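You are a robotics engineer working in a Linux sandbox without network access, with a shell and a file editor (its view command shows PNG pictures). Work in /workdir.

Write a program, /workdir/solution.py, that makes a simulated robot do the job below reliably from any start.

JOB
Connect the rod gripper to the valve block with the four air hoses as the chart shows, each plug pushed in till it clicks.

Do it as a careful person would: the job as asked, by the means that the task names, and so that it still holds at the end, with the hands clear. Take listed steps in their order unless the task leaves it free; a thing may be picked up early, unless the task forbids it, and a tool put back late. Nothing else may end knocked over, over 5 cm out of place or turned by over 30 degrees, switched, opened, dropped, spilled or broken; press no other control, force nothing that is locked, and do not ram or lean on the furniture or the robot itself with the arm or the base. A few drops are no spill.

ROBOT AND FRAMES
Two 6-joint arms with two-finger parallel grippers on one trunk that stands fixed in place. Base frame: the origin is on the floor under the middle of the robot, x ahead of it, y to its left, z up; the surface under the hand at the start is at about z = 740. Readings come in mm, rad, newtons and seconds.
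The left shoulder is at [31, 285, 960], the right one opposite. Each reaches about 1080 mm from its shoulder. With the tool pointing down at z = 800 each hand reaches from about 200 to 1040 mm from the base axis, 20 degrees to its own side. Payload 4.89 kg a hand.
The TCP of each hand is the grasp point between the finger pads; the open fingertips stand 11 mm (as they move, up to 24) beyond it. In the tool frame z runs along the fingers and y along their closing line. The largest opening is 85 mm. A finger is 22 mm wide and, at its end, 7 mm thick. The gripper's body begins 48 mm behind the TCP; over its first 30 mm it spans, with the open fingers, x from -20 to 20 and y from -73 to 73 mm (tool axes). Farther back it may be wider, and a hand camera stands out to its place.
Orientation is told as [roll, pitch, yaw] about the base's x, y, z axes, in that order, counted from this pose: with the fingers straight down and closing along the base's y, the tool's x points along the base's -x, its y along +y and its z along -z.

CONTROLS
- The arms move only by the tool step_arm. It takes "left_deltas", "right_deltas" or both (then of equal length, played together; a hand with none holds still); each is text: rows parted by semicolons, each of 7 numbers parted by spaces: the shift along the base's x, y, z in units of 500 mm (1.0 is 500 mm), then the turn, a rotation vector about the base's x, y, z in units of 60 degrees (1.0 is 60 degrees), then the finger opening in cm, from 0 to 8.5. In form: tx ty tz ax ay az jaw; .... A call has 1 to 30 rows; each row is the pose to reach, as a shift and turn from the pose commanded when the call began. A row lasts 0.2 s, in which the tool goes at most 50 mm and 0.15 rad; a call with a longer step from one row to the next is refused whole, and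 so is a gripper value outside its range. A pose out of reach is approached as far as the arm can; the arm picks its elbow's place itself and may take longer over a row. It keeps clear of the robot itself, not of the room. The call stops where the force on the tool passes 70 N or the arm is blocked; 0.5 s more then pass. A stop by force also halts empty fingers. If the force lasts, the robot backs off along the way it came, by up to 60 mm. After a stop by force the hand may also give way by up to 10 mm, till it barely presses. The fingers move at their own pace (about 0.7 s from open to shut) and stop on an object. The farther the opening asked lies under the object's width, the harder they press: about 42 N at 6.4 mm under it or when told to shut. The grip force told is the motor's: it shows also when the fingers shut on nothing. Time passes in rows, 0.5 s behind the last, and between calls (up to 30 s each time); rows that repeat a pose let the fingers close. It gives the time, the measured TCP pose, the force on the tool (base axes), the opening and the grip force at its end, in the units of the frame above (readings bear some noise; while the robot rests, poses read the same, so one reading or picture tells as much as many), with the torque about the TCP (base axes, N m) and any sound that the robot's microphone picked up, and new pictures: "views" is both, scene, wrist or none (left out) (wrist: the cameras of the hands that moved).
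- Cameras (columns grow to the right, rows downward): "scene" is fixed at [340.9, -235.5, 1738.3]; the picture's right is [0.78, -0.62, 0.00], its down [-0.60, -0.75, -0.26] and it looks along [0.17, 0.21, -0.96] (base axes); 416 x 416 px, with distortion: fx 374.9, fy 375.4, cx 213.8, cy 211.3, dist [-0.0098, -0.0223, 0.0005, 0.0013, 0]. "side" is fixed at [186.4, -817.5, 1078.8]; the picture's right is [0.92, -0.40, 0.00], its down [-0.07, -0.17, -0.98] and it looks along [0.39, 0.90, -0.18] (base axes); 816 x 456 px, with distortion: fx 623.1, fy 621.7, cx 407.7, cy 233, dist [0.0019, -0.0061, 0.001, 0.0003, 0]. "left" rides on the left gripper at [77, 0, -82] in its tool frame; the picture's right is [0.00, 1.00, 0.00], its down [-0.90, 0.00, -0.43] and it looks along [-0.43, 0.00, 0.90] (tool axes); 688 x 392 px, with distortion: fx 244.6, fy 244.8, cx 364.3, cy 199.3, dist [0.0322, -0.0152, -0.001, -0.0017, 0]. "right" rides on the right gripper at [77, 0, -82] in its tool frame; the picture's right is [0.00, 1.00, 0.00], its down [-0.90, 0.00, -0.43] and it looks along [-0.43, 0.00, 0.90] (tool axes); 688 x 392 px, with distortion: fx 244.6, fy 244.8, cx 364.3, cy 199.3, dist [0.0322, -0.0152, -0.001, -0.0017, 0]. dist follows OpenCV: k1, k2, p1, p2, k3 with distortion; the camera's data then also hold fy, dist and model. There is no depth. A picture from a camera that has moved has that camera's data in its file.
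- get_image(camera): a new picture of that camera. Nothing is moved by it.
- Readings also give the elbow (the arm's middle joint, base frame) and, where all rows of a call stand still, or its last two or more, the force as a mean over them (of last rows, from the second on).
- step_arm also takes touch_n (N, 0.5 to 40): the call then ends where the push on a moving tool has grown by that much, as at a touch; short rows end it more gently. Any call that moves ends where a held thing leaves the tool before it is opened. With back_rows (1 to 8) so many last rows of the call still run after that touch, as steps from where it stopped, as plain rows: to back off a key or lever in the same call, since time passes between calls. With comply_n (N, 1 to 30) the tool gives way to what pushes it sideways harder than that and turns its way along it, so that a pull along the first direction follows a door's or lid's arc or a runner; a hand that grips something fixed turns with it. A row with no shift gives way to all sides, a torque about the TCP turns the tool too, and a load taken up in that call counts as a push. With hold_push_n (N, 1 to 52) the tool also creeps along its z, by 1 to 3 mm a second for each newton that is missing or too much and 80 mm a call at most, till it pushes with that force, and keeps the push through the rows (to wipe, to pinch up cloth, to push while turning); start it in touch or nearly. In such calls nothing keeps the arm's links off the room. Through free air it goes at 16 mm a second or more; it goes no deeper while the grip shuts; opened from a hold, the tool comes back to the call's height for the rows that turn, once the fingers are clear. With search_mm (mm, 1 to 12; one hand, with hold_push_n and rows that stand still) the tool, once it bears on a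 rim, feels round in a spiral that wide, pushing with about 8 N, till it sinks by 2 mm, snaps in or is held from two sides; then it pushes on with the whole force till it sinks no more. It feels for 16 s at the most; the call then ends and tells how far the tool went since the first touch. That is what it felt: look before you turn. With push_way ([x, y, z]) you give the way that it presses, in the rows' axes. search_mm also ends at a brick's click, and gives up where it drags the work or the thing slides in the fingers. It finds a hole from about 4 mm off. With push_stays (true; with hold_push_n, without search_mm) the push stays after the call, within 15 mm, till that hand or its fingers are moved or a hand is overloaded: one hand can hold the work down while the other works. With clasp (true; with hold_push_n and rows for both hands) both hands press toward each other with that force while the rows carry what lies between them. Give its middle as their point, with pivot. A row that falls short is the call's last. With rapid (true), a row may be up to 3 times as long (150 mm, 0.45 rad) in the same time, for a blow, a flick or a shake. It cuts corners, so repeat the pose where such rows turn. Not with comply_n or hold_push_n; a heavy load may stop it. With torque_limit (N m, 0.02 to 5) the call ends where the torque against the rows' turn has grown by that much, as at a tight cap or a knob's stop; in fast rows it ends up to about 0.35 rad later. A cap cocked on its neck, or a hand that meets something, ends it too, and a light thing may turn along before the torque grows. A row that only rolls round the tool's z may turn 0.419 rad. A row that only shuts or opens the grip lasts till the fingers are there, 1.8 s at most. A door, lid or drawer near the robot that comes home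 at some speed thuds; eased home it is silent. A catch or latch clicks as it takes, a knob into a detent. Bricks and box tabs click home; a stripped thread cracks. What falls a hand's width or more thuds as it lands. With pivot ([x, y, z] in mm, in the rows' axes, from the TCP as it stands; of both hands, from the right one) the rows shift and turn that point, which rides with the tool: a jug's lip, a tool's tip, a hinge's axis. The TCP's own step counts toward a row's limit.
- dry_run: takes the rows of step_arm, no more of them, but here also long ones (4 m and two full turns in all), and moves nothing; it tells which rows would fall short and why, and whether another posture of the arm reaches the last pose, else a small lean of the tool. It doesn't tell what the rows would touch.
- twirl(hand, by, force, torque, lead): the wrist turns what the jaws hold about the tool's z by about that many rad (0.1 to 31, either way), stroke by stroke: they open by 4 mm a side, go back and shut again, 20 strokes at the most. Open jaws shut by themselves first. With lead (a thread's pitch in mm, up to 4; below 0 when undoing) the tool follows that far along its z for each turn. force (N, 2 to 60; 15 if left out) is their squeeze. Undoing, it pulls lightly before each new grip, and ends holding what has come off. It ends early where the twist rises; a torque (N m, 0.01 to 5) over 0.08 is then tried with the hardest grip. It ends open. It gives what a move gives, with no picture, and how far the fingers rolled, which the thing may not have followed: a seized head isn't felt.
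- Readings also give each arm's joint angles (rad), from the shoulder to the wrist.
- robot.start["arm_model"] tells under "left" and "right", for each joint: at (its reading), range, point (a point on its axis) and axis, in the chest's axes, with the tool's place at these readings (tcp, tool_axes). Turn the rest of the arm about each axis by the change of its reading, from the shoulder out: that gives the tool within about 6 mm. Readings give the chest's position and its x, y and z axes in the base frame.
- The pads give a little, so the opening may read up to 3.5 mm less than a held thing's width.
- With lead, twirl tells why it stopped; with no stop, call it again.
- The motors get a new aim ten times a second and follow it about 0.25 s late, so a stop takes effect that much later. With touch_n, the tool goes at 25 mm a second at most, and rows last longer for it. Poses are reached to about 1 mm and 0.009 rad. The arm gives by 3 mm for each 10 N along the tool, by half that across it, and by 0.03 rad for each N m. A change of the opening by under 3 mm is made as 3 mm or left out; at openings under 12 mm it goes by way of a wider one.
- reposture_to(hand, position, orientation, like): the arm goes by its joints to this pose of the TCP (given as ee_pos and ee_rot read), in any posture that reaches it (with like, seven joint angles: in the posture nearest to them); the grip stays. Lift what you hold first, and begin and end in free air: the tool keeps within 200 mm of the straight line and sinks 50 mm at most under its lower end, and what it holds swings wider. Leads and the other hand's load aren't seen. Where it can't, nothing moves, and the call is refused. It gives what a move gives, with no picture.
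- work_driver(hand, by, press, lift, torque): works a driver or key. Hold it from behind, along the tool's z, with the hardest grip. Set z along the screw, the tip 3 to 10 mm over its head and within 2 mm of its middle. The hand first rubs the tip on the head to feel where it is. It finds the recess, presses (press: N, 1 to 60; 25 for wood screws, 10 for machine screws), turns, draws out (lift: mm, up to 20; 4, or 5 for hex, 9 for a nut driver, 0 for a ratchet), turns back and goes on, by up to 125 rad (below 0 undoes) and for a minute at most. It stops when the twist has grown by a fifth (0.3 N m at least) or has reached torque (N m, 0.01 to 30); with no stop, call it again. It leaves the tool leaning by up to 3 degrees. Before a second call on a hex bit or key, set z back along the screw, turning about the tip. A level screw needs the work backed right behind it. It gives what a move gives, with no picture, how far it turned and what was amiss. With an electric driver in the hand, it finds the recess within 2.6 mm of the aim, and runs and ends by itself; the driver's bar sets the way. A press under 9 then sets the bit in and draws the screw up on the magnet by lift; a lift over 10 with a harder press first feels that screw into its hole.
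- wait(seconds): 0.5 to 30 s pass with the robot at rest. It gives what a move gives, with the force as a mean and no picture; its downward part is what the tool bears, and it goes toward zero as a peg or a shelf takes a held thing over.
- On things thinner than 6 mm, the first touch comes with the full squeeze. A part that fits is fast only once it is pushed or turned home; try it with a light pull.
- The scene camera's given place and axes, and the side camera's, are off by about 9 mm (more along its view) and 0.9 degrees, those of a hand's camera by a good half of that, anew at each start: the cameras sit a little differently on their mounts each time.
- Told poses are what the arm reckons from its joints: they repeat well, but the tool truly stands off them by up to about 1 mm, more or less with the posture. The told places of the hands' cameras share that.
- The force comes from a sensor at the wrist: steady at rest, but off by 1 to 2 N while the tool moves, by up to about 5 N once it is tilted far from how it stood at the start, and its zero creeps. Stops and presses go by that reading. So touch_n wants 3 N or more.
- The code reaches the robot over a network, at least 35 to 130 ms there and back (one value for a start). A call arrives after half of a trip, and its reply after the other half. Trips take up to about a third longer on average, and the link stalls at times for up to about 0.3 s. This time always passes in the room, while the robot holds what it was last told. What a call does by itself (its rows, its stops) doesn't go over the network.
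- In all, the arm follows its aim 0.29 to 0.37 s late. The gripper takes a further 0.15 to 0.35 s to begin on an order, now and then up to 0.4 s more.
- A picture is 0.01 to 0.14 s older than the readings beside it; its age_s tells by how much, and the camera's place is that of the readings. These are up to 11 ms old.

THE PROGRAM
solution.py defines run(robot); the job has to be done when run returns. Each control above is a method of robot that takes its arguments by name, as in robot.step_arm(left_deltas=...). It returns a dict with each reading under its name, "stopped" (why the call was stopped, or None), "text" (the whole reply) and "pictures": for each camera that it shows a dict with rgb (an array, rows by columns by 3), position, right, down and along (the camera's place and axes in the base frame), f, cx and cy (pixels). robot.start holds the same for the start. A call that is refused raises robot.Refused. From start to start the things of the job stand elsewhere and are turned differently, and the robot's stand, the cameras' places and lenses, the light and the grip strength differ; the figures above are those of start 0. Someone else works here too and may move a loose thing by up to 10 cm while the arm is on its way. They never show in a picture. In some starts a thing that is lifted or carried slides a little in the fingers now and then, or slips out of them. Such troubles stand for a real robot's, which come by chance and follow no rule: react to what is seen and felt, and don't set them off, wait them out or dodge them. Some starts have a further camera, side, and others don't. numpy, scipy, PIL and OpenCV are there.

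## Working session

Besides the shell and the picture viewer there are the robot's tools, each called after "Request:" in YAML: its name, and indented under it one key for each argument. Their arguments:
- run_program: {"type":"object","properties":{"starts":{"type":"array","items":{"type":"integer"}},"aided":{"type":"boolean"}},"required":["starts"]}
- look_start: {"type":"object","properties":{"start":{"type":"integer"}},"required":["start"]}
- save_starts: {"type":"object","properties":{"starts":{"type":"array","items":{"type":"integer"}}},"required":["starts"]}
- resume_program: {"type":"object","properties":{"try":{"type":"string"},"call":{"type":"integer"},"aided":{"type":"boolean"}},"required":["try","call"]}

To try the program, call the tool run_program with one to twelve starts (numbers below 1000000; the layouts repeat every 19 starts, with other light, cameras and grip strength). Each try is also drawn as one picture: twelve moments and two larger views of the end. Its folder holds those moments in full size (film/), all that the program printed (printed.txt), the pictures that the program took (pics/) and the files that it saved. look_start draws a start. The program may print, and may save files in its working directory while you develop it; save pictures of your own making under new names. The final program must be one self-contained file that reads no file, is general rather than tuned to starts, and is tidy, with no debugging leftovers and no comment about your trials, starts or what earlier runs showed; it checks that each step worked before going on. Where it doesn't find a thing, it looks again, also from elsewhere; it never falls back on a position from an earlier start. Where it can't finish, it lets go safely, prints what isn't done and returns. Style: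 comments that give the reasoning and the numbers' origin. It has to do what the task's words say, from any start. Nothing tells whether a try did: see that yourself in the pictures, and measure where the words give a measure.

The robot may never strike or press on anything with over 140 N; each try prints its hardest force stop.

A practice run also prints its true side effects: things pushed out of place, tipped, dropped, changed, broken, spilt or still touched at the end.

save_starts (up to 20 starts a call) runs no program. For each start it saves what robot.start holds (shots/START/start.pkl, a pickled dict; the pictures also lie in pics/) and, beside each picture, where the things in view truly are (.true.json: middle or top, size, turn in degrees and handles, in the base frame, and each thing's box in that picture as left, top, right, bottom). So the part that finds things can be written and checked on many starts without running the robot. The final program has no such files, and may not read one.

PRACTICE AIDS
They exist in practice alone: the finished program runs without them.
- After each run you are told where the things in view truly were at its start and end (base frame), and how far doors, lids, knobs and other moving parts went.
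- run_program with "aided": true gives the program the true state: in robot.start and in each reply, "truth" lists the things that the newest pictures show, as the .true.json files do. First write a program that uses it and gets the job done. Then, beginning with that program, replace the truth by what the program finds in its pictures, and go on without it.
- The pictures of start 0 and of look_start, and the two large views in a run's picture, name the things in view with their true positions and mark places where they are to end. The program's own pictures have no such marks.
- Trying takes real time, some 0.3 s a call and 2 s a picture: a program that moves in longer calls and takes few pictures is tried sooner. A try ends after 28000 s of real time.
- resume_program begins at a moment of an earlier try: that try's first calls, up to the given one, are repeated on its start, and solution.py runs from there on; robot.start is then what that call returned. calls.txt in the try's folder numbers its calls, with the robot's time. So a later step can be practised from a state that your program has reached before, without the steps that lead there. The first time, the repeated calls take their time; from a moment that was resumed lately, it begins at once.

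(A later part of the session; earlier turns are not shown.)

View /workdir/v/a.png

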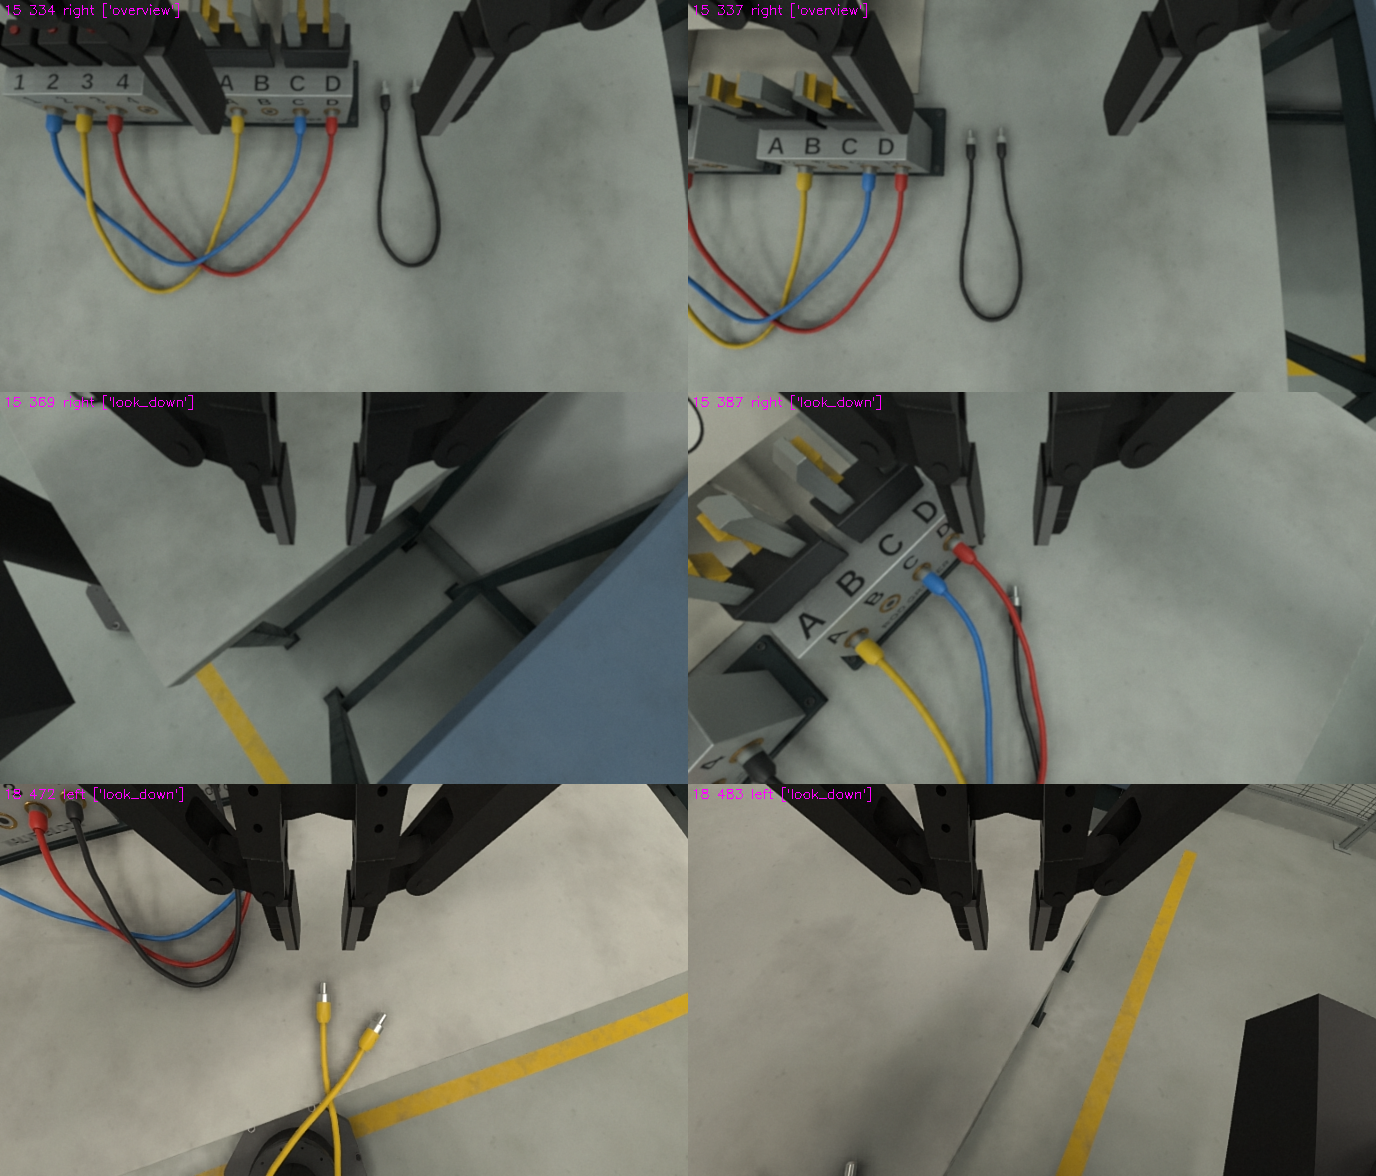

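```bash
cd /workdir && wc -l src/*.py && cat src/work.py
```

```text
  255 src/base.py
   90 src/calib.py
   75 src/chart.py
   60 src/dev.py
   47 src/exp1.py
   64 src/exp2.py
  208 src/hoses.py
   34 src/shapes.py
  474 src/work.py
 1307 total


# --------------------------------------------------------------------- the job
GRIP_TILT = 7.0         # keeps the hand's body off the valves, with both ends of the pads on the plug
GRIP_BACK = 11.5        # pads' middle behind the plug's: 8 mm are left to the block when it is home
TIP_DROP = 25.2         # the fingertips' lowest edge under the TCP at that tilt
HIGH = TABLE + 190      # TCP height that clears the blocks' tops (152) with the fingertips
CARRY = TABLE + 92      # TCP height that takes the fingertips over seated plugs (52)
SEATED = 12.5           # the tip's depth in a port when it is home
STIFFNESS = 2.9         # N for each mm that the arm is held back


def grip_pose(spot, tilt=GRIP_TILT):
    """The hand's pose with the fingertips on the table and `spot` (a place and heading) between the pads."""
    axes = tool_axes(spot.yaw, tilt)
    return np.array([*(spot.centre - (TIP_DROP - PLUG_RADIUS) * axes[:, 2])[:2], TABLE + TIP_DROP]), axes


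def sleeve_of(plug, left=0.0):
    return Plug(plug.point(-GRIP_BACK, left), plug.yaw)


class Job:
    def __init__(self, robot):
        self.arms = Arms(robot)
        self.blocks = {}        # hand: the block on its side
        self.labels = []        # the marks over each block's ports
        self.middle = None      # a Block midway between the two
        self.ports = {}         # colour: {hand: port index}
        self.seated = set()     # (colour, hand)
        self.missed = []        # places where the fingers came down in vain

    # ------------------------------------------------------------- getting about
    def go(self, hand, at, axes=None, **options):
        return self.arms.move({hand: (at, axes)}, **options)

    def rise(self, hand, height):
        if hand.aim[0][2] < height - 5:
            self.go(hand, [*hand.aim[0][:2], height], step=12 if hand.holding else 45)

    def draw_back(self, hand):
        """Take a held plug to where it passes in front of the blocks and the seated plugs."""
        excess = self.middle.local(hand.aim[0])[0] + 70
        if excess > 10:
            self.go(hand, hand.aim[0] - excess * heading(self.middle.yaw), step=15)

    def give_way(self, hand, at, axes, spare=0):
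        """Take `hand` to its own side, so that the other hand can take this pose. A nearly shut
        hand is 110 wide; its camera stands out by 105 and is 70 wide. 20 more keep them apart."""
        gap = max(55, hand.side * (axes @ [105, 0, -100])[1] + 35) + (75 if hand.holding else 170)
        upright = tool_axes(self.middle.yaw, GRIP_TILT)
        if hand.side * (hand.aim[0][1] - at[1]) > gap + 105 * abs(hand.aim[1][1, 0]):
            return
        self.rise(hand, CARRY if hand.holding else HIGH)
        if hand.holding:
            self.draw_back(hand)
        place = hand.aim[0].copy()
        place[0] = min(place[0], self.middle.centre[0] - 60)
        place[1] = hand.side * max(hand.side * place[1], hand.side * at[1] + gap + 5 + spare)
        self.go(hand, place, upright, step=18 if hand.holding else 45)

    def travel(self, hand, at, axes, spare=0):
        """Take an empty hand to a pose in free air, over everything on the way."""
        self.give_way(self.arms.other(hand), at, axes, spare)
        if np.linalg.norm((at - hand.aim[0])[:2]) > 70:
            self.rise(hand, HIGH)
            if at[2] < HIGH - 50:
                self.go(hand, [*at[:2], HIGH], axes)
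        return self.go(hand, at, axes, rest=2)

    def obstacles(self):
        """The blocks and the plugs seated in them."""
        boxes = [solid for block in self.blocks.values() for solid in block_solids(block)]
        for colour, hand in self.seated:
            block = self.blocks[hand]
            boxes.append(self.port(colour, hand) - block.centre + block.point(*box([-31, 0], [-7, 7], [-7, 7]).T))
        return boxes

    def port(self, colour, hand):
        return self.blocks[hand].port(self.ports[colour][hand])

    def can_take(self, hand, at, axes, gap):
        return not touches(self.obstacles(), at, axes, gap) and self.arms.reaches(hand, at, axes)

    # ------------------------------------------------------------------ looking
    def find_the_blocks(self):
        arms = self.arms
        first = {hand: View(arms.robot.start["pictures"][hand.name], (hand.at, hand.axes), hand.camera)
                 for hand in arms.hands}
        # Places about the middle of the arms' reach from which the whole table shows.
        for x, shift in ((400, 0), (430, 110), (430, -110), (330, 50), (520, -50)):
            arms.move({hand: ([x, shift + hand.side * 200, 1010], tool_axes(0, 30)) for hand in arms.hands}, rest=2)
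            views = {hand: arms.look(hand) for hand in arms.hands}
            found = []
            for hand, view in views.items():
                hand.camera = roughly_mounted(hand.camera, [first[hand], view], hand.gap)
                view.mount(hand.camera)
                found += find_blocks(view)
            found = [block for score, block in sorted(found, key=lambda entry: -entry[0]) if score > 0.09]
            found = found[:1] + [b for b in found if np.linalg.norm(b.centre - found[0].centre) > 150][:1]
            if len(found) == 2 and self.measure(sorted(found, key=lambda b: -b.centre[1]), views):
                return
        raise Trouble("the two blocks were not found")

    def measure(self, blocks, survey):
        """Each hand measures the block on its side, and its own camera with it."""
        arms = self.arms
        views = {hand: [survey[hand]] for hand in arms.hands}
        for inward, out, up, yaw, tilt in ((-110, 20, 120, 0, 35), (-60, 50, 70, -15, 35),
                                           (-75, 10, 60, 0, 20), (-130, 10, 75, 0, 30)):
            arms.move({hand: (block.point(inward, hand.side * out, up), tool_axes(block.yaw + hand.side * yaw, tilt))
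                       for hand, block in zip(arms.hands, blocks)}, rest=2)
            for hand in arms.hands:
                views[hand].append(arms.look(hand))
        fits = [calibrate(hand.camera, views[hand], block, hand.gap) for hand, block in zip(arms.hands, blocks)]
        if None in fits:
            return False
        for hand, (camera, block) in zip(arms.hands, fits):
            hand.camera, self.blocks[hand] = camera, block
        left, right = self.blocks.values()
        self.middle = Block((left.centre + right.centre) / 2, (left.yaw + right.yaw) / 2)
        self.labels = [port_labels(views[hand][1:], self.blocks[hand]) for hand in arms.hands]
        return all(labels is not None for labels in self.labels)

    def read_chart(self):
        """Look at the chart from below the fingers, till two views read alike."""
        arms = self.arms
        readings = []
        for inward, left, up, tilt in ((-10, 0, 345, 44), (-40, 80, 330, 50), (-40, -80, 330, 50), (10, 0, 310, 55)):
            arms.move({hand: (self.middle.point(inward, left + hand.side * 125, up), tool_axes(self.middle.yaw, tilt))
                       for hand in arms.hands}, rest=2)
            for hand in arms.hands:
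                marks = chart_marks(arms.look(hand), self.middle)
                reading = None if marks is None else match_marks(marks, self.labels)
                if reading and reading in readings:
                    self.ports = {colour: dict(zip(arms.hands, ports)) for colour, ports in reading.items()}
                    return
                readings.append(reading)
        raise Trouble("the chart could not be read")

    def ground(self, hand, centre, half):
        """A map from a new picture, with everything of known shape marked as hiding the table."""
        other = self.arms.other(hand)
        solids = gripper_solids(hand.at, hand.axes, hand.gap)[:4] + gripper_solids(other.at, other.axes, other.gap)
        solids += [h.from_tool(box([-35, 20], [-9, 9], [8, 35])) for h in self.arms.hands if h.holding]
        return Map(self.arms.look(hand), solids + self.obstacles(), centre, half)

    def overview(self, inward=-80, left=0, spread=160):
        """The loose plugs by colour as both hands see them from high up, each with its hose and its fingers' play."""
        arms = self.arms
        for hand in arms.hands:
            self.rise(hand, HIGH)
            hand.jaw = 85
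        arms.move({hand: (self.middle.point(inward, left + hand.side * spread, 195), tool_axes(self.middle.yaw, -20))
                   for hand in arms.hands}, rest=2)
        found = {colour: [] for colour in self.ports if self.loose(colour)}
        for hand in arms.hands:
            ground = self.ground(hand, hand.at, 420)
            for colour in found:
                for plug in ground.plugs[colour]:
                    # The table in front of the chart, which is as colourful as the hoses.
                    if -360 < self.middle.local(plug.centre)[0] < 110:
                        plug.hose = trace(ground, colour, plug)
                        plug.play = finger_slots(ground, sleeve_of(plug), PLUG_RADIUS)[0]
                        # Of two sightings the one from more nearly above is the truer.
                        plug.score -= 2e-4 * np.linalg.norm((plug.centre - ground.eye)[:2])
                        found[colour].append(plug)
        return {colour: distinct(plugs)[:self.loose(colour)] for colour, plugs in found.items()}

    def all_clear(self, colour, plugs):
        return len(plugs) == self.loose(colour) and plugs[-1].score > CLEAR_FIT - 0.04

    def search(self, colour, seen):
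        """The loose plugs of a hose, looked for from further places till they show clearly."""
        for place in ((-10, 0, 300), (-170, 0, 130), (-60, -130, 130), (-60, 130, 130)):
            if self.all_clear(colour, seen):
                break
            seen = distinct(seen + self.overview(*place)[colour])[:self.loose(colour)]
        return seen

    def look_down(self, hand, colour, guess):
        """The map from right above a plug, where heights can't mislead, and the plug in it (or None)."""
        axes = tool_axes(np.clip(guess.yaw, -50, 50), -12)
        for looking in (hand, self.arms.other(hand)):
            at = guess.point(-35) + 250 * UP - axes @ looking.camera[0]
            if not looking.holding and self.arms.reaches(looking, at, axes):
                break
        else:
            looking, axes = hand, tool_axes(np.clip(guess.yaw, -50, 50), 0)
            at = guess.point(-60) + 230 * UP - axes @ hand.camera[0]
        looking.jaw = 24
        self.travel(looking, at, axes, spare=30)
        ground = self.ground(looking, guess.point(-35), 230)
        # Nearness to the expected place tells the plug from its twin.
        def merit(plug):
            return plug.score - 0.004 * min(np.linalg.norm(plug.centre - guess.centre), 60)
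        plug = max(ground.plugs[colour], key=merit, default=None)
        if plug is None or plug.score < (0.5 if np.linalg.norm(plug.centre - guess.centre) < 8 else CLEAR_FIT):
            return ground, None
        return ground, plug

    # ----------------------------------------------------------------- handling
    def pinch(self, hand, at, axes, width):
        """Feel for the table and shut the fingers just over it.
        Returns the table's height if they then hold something that wide, else None."""
        self.go(hand, at + 13 * UP, axes, rest=1)
        self.go(hand, at - 4 * UP, axes, step=1.5, touch_n=4)
        felt = hand.at[2]
        # A fingertip on another hose stops 6 mm early.
        if felt < at[2] + 2.5:
            opening, hand.jaw = hand.jaw, 0
            self.go(hand, [*at[:2], felt + 0.7], axes, rest=3)
            if width - 2.5 < hand.gap < width + 1.5:
                hand.holding = True
                return felt - TIP_DROP
            hand.jaw = opening
            self.go(hand, hand.aim[0], rest=3)
        self.note("missed", felt - at[2], hand.gap)
        self.missed.append(at)
        self.rise(hand, CARRY)
        return None

    def was_missed(self, at):
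        return any(np.linalg.norm(at - place) < 5 for place in self.missed[-6:])

    def grasp(self, hand, colour, plug, eye, left, opening):
        """Take a plug that was seen from `eye`, after a last look from close by."""
        hand.jaw = opening
        at, axes = grip_pose(sleeve_of(plug, left))
        self.travel(hand, at + 38 * UP, axes)
        ground = self.ground(hand, plug.centre, 70)
        near = fit_plug(ground, colour, ground.unknown(colour), plug, [(9, 12), (3, 4), (0.8, 2)])
        # A plug that lies raised seems to be farther off in this flatter view.
        def slant(place):
            return (plug.centre - place)[:2] / (place[2] - LYING)
        parallax, offset = slant(ground.eye) - slant(eye), (near.centre - plug.centre)[:2]
        raised = offset @ parallax / (parallax @ parallax)
        self.note("hover", colour, plug, near, raised, np.linalg.norm(offset - raised * parallax))
        if near.score < 0.6 or raised < -4 or np.linalg.norm(offset - raised * parallax) > 3:
            return False
        raised = raised if raised > 2.5 else 0.0
        near.centre[:2] -= raised * slant(ground.eye)
        table = self.pinch(hand, *grip_pose(sleeve_of(near, left)), 2 * PLUG_RADIUS)
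        if table is not None:
            tip = [*near.point(PLUG_HALF)[:2], table + PLUG_RADIUS + raised]
            hand.tip = (tip - hand.at) @ hand.axes * [1, 0, 1]
            self.note("held", colour, hand, table, hand.gap)
            self.rise(hand, CARRY)
        return hand.holding

    def best_shift(self, ground, taken, plug, effort):
        """The shift that takes a plug to open table in front of the blocks, at the least `effort`."""
        shifts = box(np.arange(-120, 21, 5), np.arange(-110, 111, 5), [0])
        room = ground.value(clearance(taken), plug.point(np.arange(-25, 16, 5))[:, None] + shifts).min(0)
        inward = self.middle.local(plug.centre + shifts)[:, 0]
        astray = np.maximum(inward + 75, 0) + np.maximum(-270 - inward, 0)
        return shifts[(8 * np.maximum(30 - room, 0) + 3 * astray + effort(shifts)).argmin()]

    def pull_free(self, hand, colour, ground, plug):
        """Take the hose behind a plug that can't be grasped, and lay it where there is room.
        Returns where the plug is then to be expected."""
        hose = trace(ground, colour, plug)
        choices = []
        for k in range(2, len(hose)):
            # A hose can be pinched from either direction.
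            spot = Plug([*hose[k, :2], TABLE + 3], (hose[k - 2:k + 3, 3].mean() + 90) % 180 - 90)
            play, left, opening = finger_slots(ground, spot, 3)
            at, axes = grip_pose(Plug(spot.point(0, left), spot.yaw))
            if not touches(self.obstacles(), at, axes, opening):
                choices.append((k + 12 * max(2 - play, 0) + 50 * self.was_missed(at), k, at, axes, opening))
        free_hands = [h for h in (hand, self.arms.other(hand)) if not h.holding]
        for (_, k, at, axes, opening), puller in itertools.product(sorted(choices, key=lambda c: c[0])[:4], free_hands):
            if self.arms.reaches(puller, at, axes):
                break
        else:
            return None
        # The hose itself goes along, so it isn't in its own way.
        rest = ground.taken.copy()
        line = np.round(ground.pixels(np.vstack([plug.point([PLUG_HALF, -12]), hose[:k + 8, :3]]))).astype(np.int32)
        cv2.polylines(rest, [line[:2]], False, 0, 17)
        cv2.polylines(rest, [line[1:]], False, 0, 10)
        homeward = np.array([31, hand.side * 285, LYING]) - plug.centre      # to the shoulder
        nearer = -40 if self.arms.reaches(hand, *grip_pose(sleeve_of(plug))) else 90
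        def effort(shifts):
            # A plug follows a pull along its hose from any distance, but sideways only on a short end;
            # and a hose that is bent by less than 50 mm springs back.
            along, across = shifts @ heading(hose[k, 3]), shifts @ heading(hose[k, 3] + 90)
            return (0.5 * abs(along) + 2 * np.maximum(along, 0) + abs(across) * (0.2 + k / 12)
                    + 4 * np.maximum(55 - np.linalg.norm(shifts, axis=1), 0)
                    + 3 * np.maximum(nearer - shifts @ homeward / np.linalg.norm(homeward), 0))
        shift = self.best_shift(ground, rest, plug, effort)
        self.note("pull", colour, puller.name, plug, k, opening, shift)
        puller.jaw = opening
        self.give_way(self.arms.other(puller), at + shift, axes)
        self.travel(puller, at + 30 * UP, axes)
        if self.pinch(puller, at, axes, 6) is None:
            return plug
        for place in (at + 18 * UP, at + shift + 18 * UP, at + shift + 3 * UP):
            if self.go(puller, place, step=5, touch_n=8):
                break
        self.let_go(puller)
        return Plug(plug.centre + (puller.at - at) * [1, 1, 0], plug.yaw)

    def let_go(self, hand, back=0):
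        hand.jaw, hand.holding = hand.gap + 11, False
        self.go(hand, hand.at, rest=3)
        self.go(hand, hand.at + 45 * UP - back * heading(self.middle.yaw), step=15)

    def fetch(self, hand, colour, guess):
        """Try to get the plug expected at `guess` into the hand."""
        for _ in range(5):
            ground, plug = self.look_down(hand, colour, guess)
            if plug is None:
                return False
            play, left, opening = finger_slots(ground, sleeve_of(plug), PLUG_RADIUS)
            at, axes = grip_pose(sleeve_of(plug, left))
            self.note("plug", colour, hand.name, plug, play, left, opening)
            if play > 0.4 and not self.was_missed(at) and self.can_take(hand, at, axes, opening):
                if self.grasp(hand, colour, plug, ground.eye, left, opening):
                    return True
                guess = plug
            else:
                guess = self.pull_free(hand, colour, ground, plug)
                if guess is None:
                    return False
        return False

    def lay_down(self, hand, colour):
        """Put the held plug down on open table."""
        self.rise(hand, CARRY)
        self.draw_back(hand)
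        at, axes = hand.aim[0], tool_axes(self.middle.yaw, GRIP_TILT)
        self.go(hand, at + 20 * UP, tool_axes(self.middle.yaw, -15), step=15, rest=2)
        ground = self.ground(hand, at, 200)
        # The held hose fills much of this view, and goes along.
        others = ground.taken * (cv2.dilate(ground.masks[colour], np.ones((5, 5))) < 0.5)
        plug = Plug([*(at + GRIP_BACK * heading(self.middle.yaw))[:2], LYING], self.middle.yaw)
        at = at + self.best_shift(ground, others.astype(np.uint8), plug,
                                  lambda shifts: 0.6 * np.linalg.norm(shifts, axis=1) + abs(shifts[:, 1]) * 0.4)
        self.give_way(self.arms.other(hand), at, axes)
        self.go(hand, at, axes, step=15)
        self.go(hand, [*at[:2], TABLE + TIP_DROP + 20], step=12)
        self.go(hand, [*at[:2], TABLE + TIP_DROP + 1], step=2, touch_n=4)
        self.let_go(hand)

    # --------------------------------------------------------------- plugging in
    def port_pose(self, hand, colour, offset, lean=0.0):
        """The hand's pose with the held plug's tip at `offset` (inward, left, up) from its port."""
        block = self.blocks[hand]
        axes = tool_axes(block.yaw, GRIP_TILT + lean)
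        return self.port(colour, hand) - block.centre + block.point(*offset) - axes @ hand.tip, axes

    def depth(self, hand, colour):
        return (hand.from_tool(hand.tip) - self.port(colour, hand)) @ heading(self.blocks[hand].yaw)

    def insert(self, hand, colour):
        """Put the held plug into its port; whether it clicked."""
        def aim(depth, aside, lean=0.0, **options):
            self.go(hand, *self.port_pose(hand, colour, (depth, *aside), lean), **options)
            return hand.gap > 10
        aim(-20, (0, 8), step=15)
        # The port's funnel takes a tip that is 3 mm off. A push bends the hand down, so aim 1 high.
        for up in (1, 4.5, -2.5, 8):
            aside = np.array([0.0, up])
            if not aim(-5, aside, step=8, rest=2):
                return False
            self.note("before", colour, hand)
            zero = hand.force
            # Held back at the rim, this push ends at 20 N, which doesn't shift the plug in the pads.
            aim(7, aside, step=2, rest=2)
            self.note("entered", self.depth(hand, colour), hand.force - zero, hand.torque * 100)
            if self.depth(hand, colour) > 2.5:
                break
        else:
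            aim(-20, aside, step=5)
            return False
        self.arms.heard = ""
        # The catch takes about 20 N, and the plug slides in the pads from 30 N on. A plug that is
        # cocked in the pads jams; leaning the hand about the tip straightens it.
        for lean in (0, 0, 7, 14, -4):
            felt = self.blocks[hand].local(self.blocks[hand].centre + hand.force - zero)
            aside += np.clip(felt[1:] / STIFFNESS, -2.5, 2.5)
            depth = self.depth(hand, colour)
            if lean:
                aim(depth + 3, aside, lean, step=2)
            held = aim(depth + 34 / STIFFNESS, aside + [0, 0.8], lean, step=2, rest=2)
            self.note("pushed", lean, aside, self.depth(hand, colour), hand.force - zero, hand.torque * 100, self.arms.heard)
            if "snap" in self.arms.heard:
                self.seated.add((colour, hand))
                self.go(hand, hand.at, step=3)
                self.let_go(hand, back=10)
                return True
            if not held:
                break
        aim(-20, aside, lean, step=4)
        return False

    def connect(self, colour, plugs):
        """One go at a hose: take its loose ends in hand, and put them into their ports."""
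        arms = self.arms
        hands = [hand for hand in arms.hands if (colour, hand) not in self.seated]
        if len(plugs) == 2:
            # Followed from its left end, a hose that lies in a U turns left, crossed or not.
            def leftness(plug):
                return plug.hose[-1, 3] - plug.hose[0, 3]
            twist = leftness(plugs[0]) - leftness(plugs[1])
            if (twist if abs(twist) > 40 else plugs[0].centre[1] - plugs[1].centre[1]) < 0:
                plugs = plugs[::-1]
        else:
            hands = [max(hands, key=lambda h: h.side * self.middle.local(plugs[0].centre)[1])]
        ends = dict(zip(hands, plugs))
        # The farther hand goes first, since it then gives way toward its own side.
        hands.sort(key=lambda h: h.side * self.middle.local(ends[h].centre)[1])
        # The second round picks up what has slipped out meanwhile.
        for hand in hands * 2:
            if not hand.holding and not self.fetch(hand, colour, ends[hand]):
                if hand is hands[-1] or arms.other(hand).holding:
                    break
        for hand in arms.hands:
            if not hand.holding:
                continue
            other = arms.other(hand)
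            self.draw_back(hand)
            at, axes = self.port_pose(hand, colour, (-40, 0, 28))
            goals = {hand: (at, axes)}
            if other.holding:
                self.draw_back(other)
                beside = self.port_pose(other, colour, (-40, 0, 28))[0]
                beside[1] = at[1] + other.side * max(other.side * (beside[1] - at[1]), 135)
                goals[other] = (beside, axes)
            else:
                self.give_way(other, at, axes)
            arms.move(goals, step=18)
            if not self.insert(hand, colour) and hand.holding:
                self.lay_down(hand, colour)

    def loose(self, colour):
        return sum((colour, hand) not in self.seated for hand in self.arms.hands)

    def work(self):
        self.find_the_blocks()
        self.read_chart()
        goes = dict.fromkeys(COLOURS, 0)
        for _ in range(16):
            found = self.overview()
            if not found:
                return
            # Hoses in front of the ports go first, before seated ones hang over them;
            # hemmed-in ones wait till their neighbours are gone.
            def turn(colour):
                plugs = found[colour]
                if not self.all_clear(colour, plugs):
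                    return 700 + 150 * goes[colour]
                aside = abs(np.mean([self.middle.local(plug.centre)[1] for plug in plugs]))
                hemmed = any(plug.play < 0.5 for plug in plugs)
                return aside + 100 * hemmed + 150 * goes[colour] - 300 * (len(plugs) == 1)
            colour = min(found, key=turn)
            goes[colour] += 1
            plugs = self.search(colour, found[colour])
            self.note("hose", colour, *plugs, {c: round(turn(c)) for c in found})
            if plugs:
                self.connect(colour, plugs)

    def note(self, *args):
        pass


def run(robot):
    job = Job(robot)
    try:
        job.work()
    except Trouble as trouble:
        print("Stopped:", trouble)
    print("seated", len(job.seated))
```

```bash
cd /workdir && cat src/base.py src/dev.py build.sh
```

```text
import functools
import itertools

import cv2
import numpy as np
from scipy import ndimage, optimize
from scipy.spatial.transform import Rotation

# ---------------------------------------------------------------- sizes (mm)
TABLE = 740.0           # from the job sheet; every pick feels for the real height
PORT_HEIGHT = 45.0      # port axes over the table, measured in the hand cameras
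PORT_PITCH = 38.0       # between neighbouring ports of a block
UP = np.array([0.0, 0.0, 1.0])
FINGERS_DOWN = np.diag([-1.0, 1.0, -1.0])


class Trouble(Exception):
    """A step failed in a way that ends the work."""


def heading(yaw):
    """Level unit vector; angles are in degrees throughout."""
    return np.array([np.cos(np.radians(yaw)), np.sin(np.radians(yaw)), 0.0])


def tool_axes(yaw, tilt, roll=0.0):
    """Fingers down, tilted `tilt` toward `yaw`, and rolled about that heading."""
    turn = Rotation.from_euler("yxz", [-tilt, roll, yaw], degrees=True)
    return turn.as_matrix() @ FINGERS_DOWN


# -------------------------------------------------------------------- pictures
class View:
    """A hand camera's picture, with the pose that the tool had. The camera's
    pose follows from the tool's, so that what is seen is true to the fingers."""

    def __init__(self, picture, tool, camera):
        # The grey room (the brighter half) and the dark fingers (the darkest tenth)
        # show the camera's colour cast; they are mapped to 1 and 0.2 in every channel.
        raw = picture["rgb"].astype(np.float32)
        light = raw.sum(2)
        grey = np.median(raw[light >= np.median(light)], axis=0)
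        dark = np.median(raw[light <= np.percentile(light, 10)], axis=0)
        self.rgb = np.maximum(0.2 + 0.8 * (raw - dark) / np.maximum(grey - dark, 1), 0.02)
        self.focal = np.array([picture["f"], picture.get("fy", picture["f"])])
        self.centre = np.array([picture["cx"], picture["cy"]])
        self.dist = np.array(picture.get("dist", np.zeros(5)), float)
        self.tool = tool
        self.mount(camera)

    def mount(self, camera):
        """`camera` is its (place, axes) in the tool's frame."""
        self.at, self.axes = self.from_tool(camera[0]), self.tool[1] @ camera[1]

    def from_tool(self, points):
        return self.tool[0] + np.asarray(points) @ self.tool[1].T

    def project(self, points):
        q = (np.asarray(points) - self.at) @ self.axes
        depth = np.maximum(q[..., 2], 1e-3)
        x, y = np.clip(q[..., 0] / depth, -9, 9), np.clip(q[..., 1] / depth, -9, 9)
        k1, k2, p1, p2, k3 = self.dist
        # The lens polynomial only holds within the picture (r^2 < 3.2).
        r2 = np.minimum(x * x + y * y, 3.2)
        gain = 1 + r2 * (k1 + r2 * (k2 + r2 * k3))
        bent = np.stack([x * gain + 2 * p1 * x * y + p2 * (r2 + 2 * x * x),
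                         y * gain + 2 * p2 * x * y + p1 * (r2 + 2 * y * y)], -1)
        return bent * self.focal + self.centre

    def rays(self, pixels):
        matrix = np.array([[self.focal[0], 0, self.centre[0]],
                           [0, self.focal[1], self.centre[1]], [0, 0, 1]])
        flat = cv2.undistortPoints(np.reshape(pixels, (-1, 1, 2)).astype(float), matrix, self.dist)[:, 0]
        return np.column_stack([flat, np.ones(len(flat))]) @ self.axes.T

    def sample(self, image, points, outside=np.nan):
        """Values of `image` (laid out like the picture) at points in space."""
        return pick(image, self.project(points), outside)


def pick(image, pixels, outside=np.nan):
    """Bilinear samples of a float32 image at (column, row) places."""
    flat = pixels.reshape(-1, 2).astype(np.float32)
    wide = np.pad(flat, ((0, -len(flat) % 1024), (0, 0))).reshape(-1, 1024, 2)
    got = cv2.remap(image, wide, None, cv2.INTER_LINEAR, borderValue=(outside,) * 4)
    return got.reshape((-1,) + image.shape[2:])[:len(flat)].reshape(pixels.shape[:-1] + image.shape[2:])


# ------------------------------------------------------------------------ arms
class Hand:
    def __init__(self, name, side, start):
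        self.name, self.side = name, side
        self.read(start)
        self.aim = (self.at, self.axes)
        self.jaw = min(85.0, self.gap)
        self.holding = False
        self.tip = None         # of the held plug, in the tool's frame
        told = start["pictures"][name]
        self.camera = (self.axes.T @ (told["position"] - self.at),
                       self.axes.T @ np.column_stack([told[k] for k in ("right", "down", "along")]))

    def read(self, reply):
        self.at = np.array(reply[self.name + "_ee_pos"], float)
        self.axes = Rotation.from_euler("xyz", reply[self.name + "_ee_rot"]).as_matrix() @ FINGERS_DOWN
        self.gap = reply[self.name + "_finger_gap"]
        self.torque = np.array(reply[self.name + "_torque"], float)
        self.force = np.array(reply.get(self.name + "_mean force", reply[self.name + "_ft_force"]), float)

    def from_tool(self, points):
        return self.at + np.asarray(points) @ self.axes.T

    def rows(self, at, axes, count, rest):
        shift = (at - self.aim[0]) / 500
        turn = Rotation.from_matrix(axes @ self.aim[1].T).as_rotvec(degrees=True) / 60
        parts = [k / count for k in range(1, count + 1)] + [1.0] * rest
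        return ";".join(" ".join("%.5f" % v for v in (*shift * p, *turn * p, self.jaw / 10)) for p in parts)


class Arms:
    """Straight moves to absolute poses. Rows count from the commanded pose,
    which is tracked here so that small following errors don't add up."""

    def __init__(self, robot):
        self.robot = robot
        self.left, self.right = Hand("left", 1, robot.start), Hand("right", -1, robot.start)
        self.hands = (self.left, self.right)
        self.heard = ""

    def move(self, goals, step=45.0, rest=0, **options):
        """Take each hand in `goals` to its (place, axes); returns why it stopped, or None."""
        goals = {h: (np.array(at, float), h.aim[1] if axes is None else axes) for h, (at, axes) in goals.items()}
        count = 1
        for hand, (at, axes) in goals.items():
            turn = Rotation.from_matrix(axes @ hand.aim[1].T).magnitude()
            count = max(count, int(np.linalg.norm(at - hand.aim[0]) / step) + 1, int(turn / 0.14) + 1)
        count = min(count, 30 - rest)
        reply = self.robot.step_arm(**{h.name + "_deltas": h.rows(*goal, count, rest)
                                       for h, goal in goals.items()}, **options)
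        self.heard += reply.get("heard") or ""
        for hand in self.hands:
            hand.read(reply)
            hand.holding = hand.holding and hand.gap > 3
        stopped = reply["stopped"]
        for hand, (at, axes) in goals.items():
            # After a stop, or at the end of its reach, the arm counts on from where it is.
            # Under load it gives by 0.3 mm for each newton, which is no falling short.
            short = (np.linalg.norm(hand.at - at) > 8 + 0.4 * np.linalg.norm(hand.force)
                     or Rotation.from_matrix(axes @ hand.axes.T).magnitude() > 0.1)
            hand.aim = (hand.at, hand.axes) if reply["stopped"] or short else (at, axes)
            stopped = stopped or ("fell short" if short else None)
        if "left the tool" in (stopped or ""):
            # The way is still free; who needs the thing finds the hand empty.
            return self.move(goals, step, rest, **options)
        return stopped

    def reaches(self, hand, at, axes):
        reply = self.robot.dry_run(**{hand.name + "_deltas": hand.rows(at, axes, 1, 0)})
        return "every row is in reach" in reply["text"]

    def other(self, hand):
        return self.right if hand is self.left else self.left

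    def look(self, hand):
        reply = self.robot.get_image(camera=hand.name)
        self.heard += reply.get("heard") or ""
        return View(reply["pictures"][hand.name], (hand.at, hand.axes), hand.camera)


# ---------------------------------------------------------------------- blocks
class Block:
    """A row of four ports. `centre` lies on the face, `yaw` points into it;
    ports count from the robot's left."""

    def __init__(self, centre, yaw):
        self.centre, self.yaw = np.array(centre, float), float(yaw)

    def point(self, inward, left, up):
        inward, left, up = (np.asarray(v, float)[..., None] for v in (inward, left, up))
        return self.centre + inward * heading(self.yaw) + left * heading(self.yaw + 90) + up * UP

    def local(self, points):
        return (points - self.centre) @ np.column_stack([heading(self.yaw), heading(self.yaw + 90), UP])

    def port(self, index):
        return self.point(0, (1.5 - index) * PORT_PITCH, 0)


def port_likeness(view, image, places):
    """How much each place looks like a port that faces the robot: a dark hole
    (radius 4) in a grey field, within a closed brass ring (radius 9)."""
    turn = np.radians(np.arange(0, 360, 45))
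    circle = np.column_stack([0 * turn, np.cos(turn), np.sin(turn)])
    hole, ring, field = (view.sample(image, places[..., None, :] + r * circle) for r in (1.5, 9.0, 13.5))
    light = field[..., 0].mean(-1) + 0.02
    brass = ((ring[..., 0] - ring[..., 2]) - (field[..., 0] - field[..., 2])) / light[..., None]
    dark = np.minimum(ring[..., 0], field[..., 0]).min(-1) / light - hole[..., 0].mean(-1) / light
    return np.nan_to_num(np.sqrt(np.maximum(np.sort(brass, -1)[..., 1], 0) * np.maximum(dark, 0)))


def find_blocks(view):
    """Rows of four ports in a view, as (score, block), the best two."""
    cell = 1.5
    xs, ys = np.arange(450, 950, cell), np.arange(-500, 600, cell)
    image = cv2.GaussianBlur(view.rgb, (0, 0), 0.5)
    grid = np.stack(np.broadcast_arrays(xs[:, None], ys, TABLE + PORT_HEIGHT), -1)
    # Only places with some brass nearby are worth the full test.
    warm = cv2.dilate(image[..., 0] - image[..., 2], np.ones((21, 21)))
    worth = view.sample(warm, grid, 0) > 0.08
    like = np.zeros(worth.shape, np.float32)
    like[worth] = port_likeness(view, image, grid[worth])
    like = cv2.dilate(like, np.ones((3, 3)))
    yaws = np.arange(-30, 30.1, 1.5)
    scores = []
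    for yaw in yaws:
        four = np.array([ndimage.shift(like, np.round((k - 1.5) * PORT_PITCH / cell * heading(yaw + 90)[:2]), order=0)
                         for k in range(4)])
        scores.append(cv2.blur(four.min(0) + four.mean(0), (3, 3)) / 2)
    scores = np.array(scores)
    found = []
    for _ in range(2):
        k, i, j = np.unravel_index(scores.argmax(), scores.shape)
        found.append((float(scores[k, i, j]), Block(grid[i, j], yaws[k])))
        scores[:, np.linalg.norm(grid - grid[i, j], axis=-1) < 4 * PORT_PITCH] = 0
    return found


def port_pixel(view, block, index, reach):
    """Where the picture shows a port's hole, within `reach` mm of where it is expected; or None."""
    cell = 0.25
    def square(half):
        return np.meshgrid(*[np.arange(-half, half + cell / 2, cell)] * 2)
    left, up = square(12 + reach)
    middle = (1.5 - index) * PORT_PITCH
    patch = view.sample(view.rgb, block.point(0, middle + left, up))
    if np.isnan(patch).any():
        return None
    # In red light brass is as bright as the face, which leaves only the flat hole;
    # the raised ring would shift with the angle of view.
    radius = np.hypot(*square(12))
    hole = cv2.GaussianBlur((radius > 4).astype(np.float32), (0, 0), 0.5 / cell)
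    ring = cv2.GaussianBlur((abs(radius - 9) < 1.55).astype(np.float32), (0, 0), 0.5 / cell)
    inner = slice(int(5 / cell), -int(5 / cell))
    holes = cv2.matchTemplate(patch[inner, inner, 0].copy(), hole[inner, inner].copy(), cv2.TM_CCOEFF_NORMED)
    rings = cv2.matchTemplate(patch[..., 0] - patch[..., 2], ring, cv2.TM_CCOEFF_NORMED)
    i, j = np.unravel_index(np.where(rings > 0.45, holes, 0).argmax(), holes.shape)
    if holes[i, j] < 0.8 or rings[i, j] <= 0.45 or not (0 < i < len(holes) - 1 and 0 < j < len(holes) - 1):
        return None
    up, left = (np.array([i + peak(holes[i - 1:i + 2, j]), j + peak(holes[i, j - 1:j + 2])]) * cell - reach)
    return view.project(block.point(0, middle + left, up))


def peak(three):
    """Offset of the top of the parabola through three neighbouring values."""
    a, b, c = three
    return float(np.clip(0.5 * (a - c) / min(a - 2 * b + c, -1e-9), -1, 1))


# ---- development logging (not part of the final program)
import pickle, sys, traceback
DEV_TIME = 700
LOG = dict(views=[], moves=[], notes=[])
_look, _move, _run = Arms.look, Arms.move, run
def _who():
    return [f.name for f in traceback.extract_stack() if f.name in Job.__dict__][-3:]
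class _Spy:
    def __init__(s, r): s.r = r; s.n = 0; s.last = None
    def __getattr__(s, k):
        a = getattr(s.r, k)
        if k in ("step_arm", "get_image", "dry_run", "wait"):
            def f(**kw):
                s.n += 1
                if s.last and s.last.get('time', 0) > DEV_TIME: raise Trouble('dev cap')
                s.last = a(**kw); return s.last
            return f
        return a
def look(self, hand):
    v = _look(self, hand); r = self.robot.last; p = r["pictures"][hand.name]
    pic = {k: x for k, x in p.items() if k != "rgb"}; pic["png"] = cv2.imencode(".png", p["rgb"])[1]
    o = self.other(hand)
    LOG["views"].append(dict(n=self.robot.n, who=_who(), cam=hand.name, pic=pic, tool=(hand.at, hand.axes), camera=hand.camera, gap=hand.gap,
                             truth=r.get("truth"), holding=hand.holding, other=(o.at, o.axes, o.gap, o.holding),
                             seated=[(c, h.name) for c, h in JOB.seated], blocks=[(b.centre, b.yaw) for b in JOB.blocks.values()]))
    return v
def move(self, goals, **kw):
    s = _move(self, goals, **kw); r = self.robot.last
    LOG["moves"].append(dict(n=self.robot.n, who=_who(), stopped=s, heard=r.get("heard"), kw=kw, t=r["time"],
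        hands={h.name: (np.array(g[0], float), h.at, h.force, h.gap) for h, g in goals.items()}))
    if (s and "touch_n" not in kw) or (r.get("heard") and r.get("heard") != "snap"):
        LOG["notes"].append(f"{self.robot.n} !! {_who()} stopped {s} heard {r.get('heard')}")
    return s
def note(self, tag, *a):
    def f(x):
        if isinstance(x, Plug): return "(%.1f %.1f %.0f s%.2f)" % (*x.centre[:2], x.yaw, x.score)
        if isinstance(x, Hand):
            self.arms.look(x); LOG["views"][-1]["tip"] = x.tip; LOG["views"][-1]["tag"] = tag
            T = [t for t in self.arms.robot.last.get("truth") or [] if "plug" in t["name"]]
            if not T: return x.name
            tip = x.from_tool(x.tip); fw = -x.axes[:, 0] * [1, 1, 0]; fw /= np.linalg.norm(fw)
            t = min(T, key=lambda t: np.linalg.norm(tip - 21 * fw - t["centre"])); p = np.radians(t["tilt"] - 90)
            d = t["centre"] + 21 * (np.cos(p) * fw + np.sin(p) * UP) - tip
            return "%s tiperr[%.1f %.1f] pitch %d" % (x.name, d @ fw, d[2], t["tilt"] - 90)
        if isinstance(x, (float, np.floating)): return "%.2f" % x
        if isinstance(x, np.ndarray): return str(np.round(x, 1).tolist())
        return str(x)
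    LOG["notes"].append(" ".join([str(self.arms.robot.n), "t%.0f" % LOG["moves"][-1]["t"], tag] + [f(x) for x in a]))
_init = Job.__init__
def init(self, robot):
    global JOB
    JOB = self; _init(self, robot)
Arms.look, Arms.move, Job.note, Job.__init__ = look, move, note, init
def run(robot):
    try:
        _run(_Spy(robot))
    finally:
        pickle.dump(LOG, open("log.pkl", "wb")); open("notes.txt", "w").write("\n".join(LOG["notes"]) + "\n")
#!/bin/sh
cd /workdir; cat src/base.py src/calib.py src/hoses.py src/chart.py src/shapes.py src/work.py > solution.py
[ "$1" = dev ] && cat src/dev.py >> solution.py
python3 -m pyflakes solution.py 2>/dev/null || python3 -m py_compile solution.py
```

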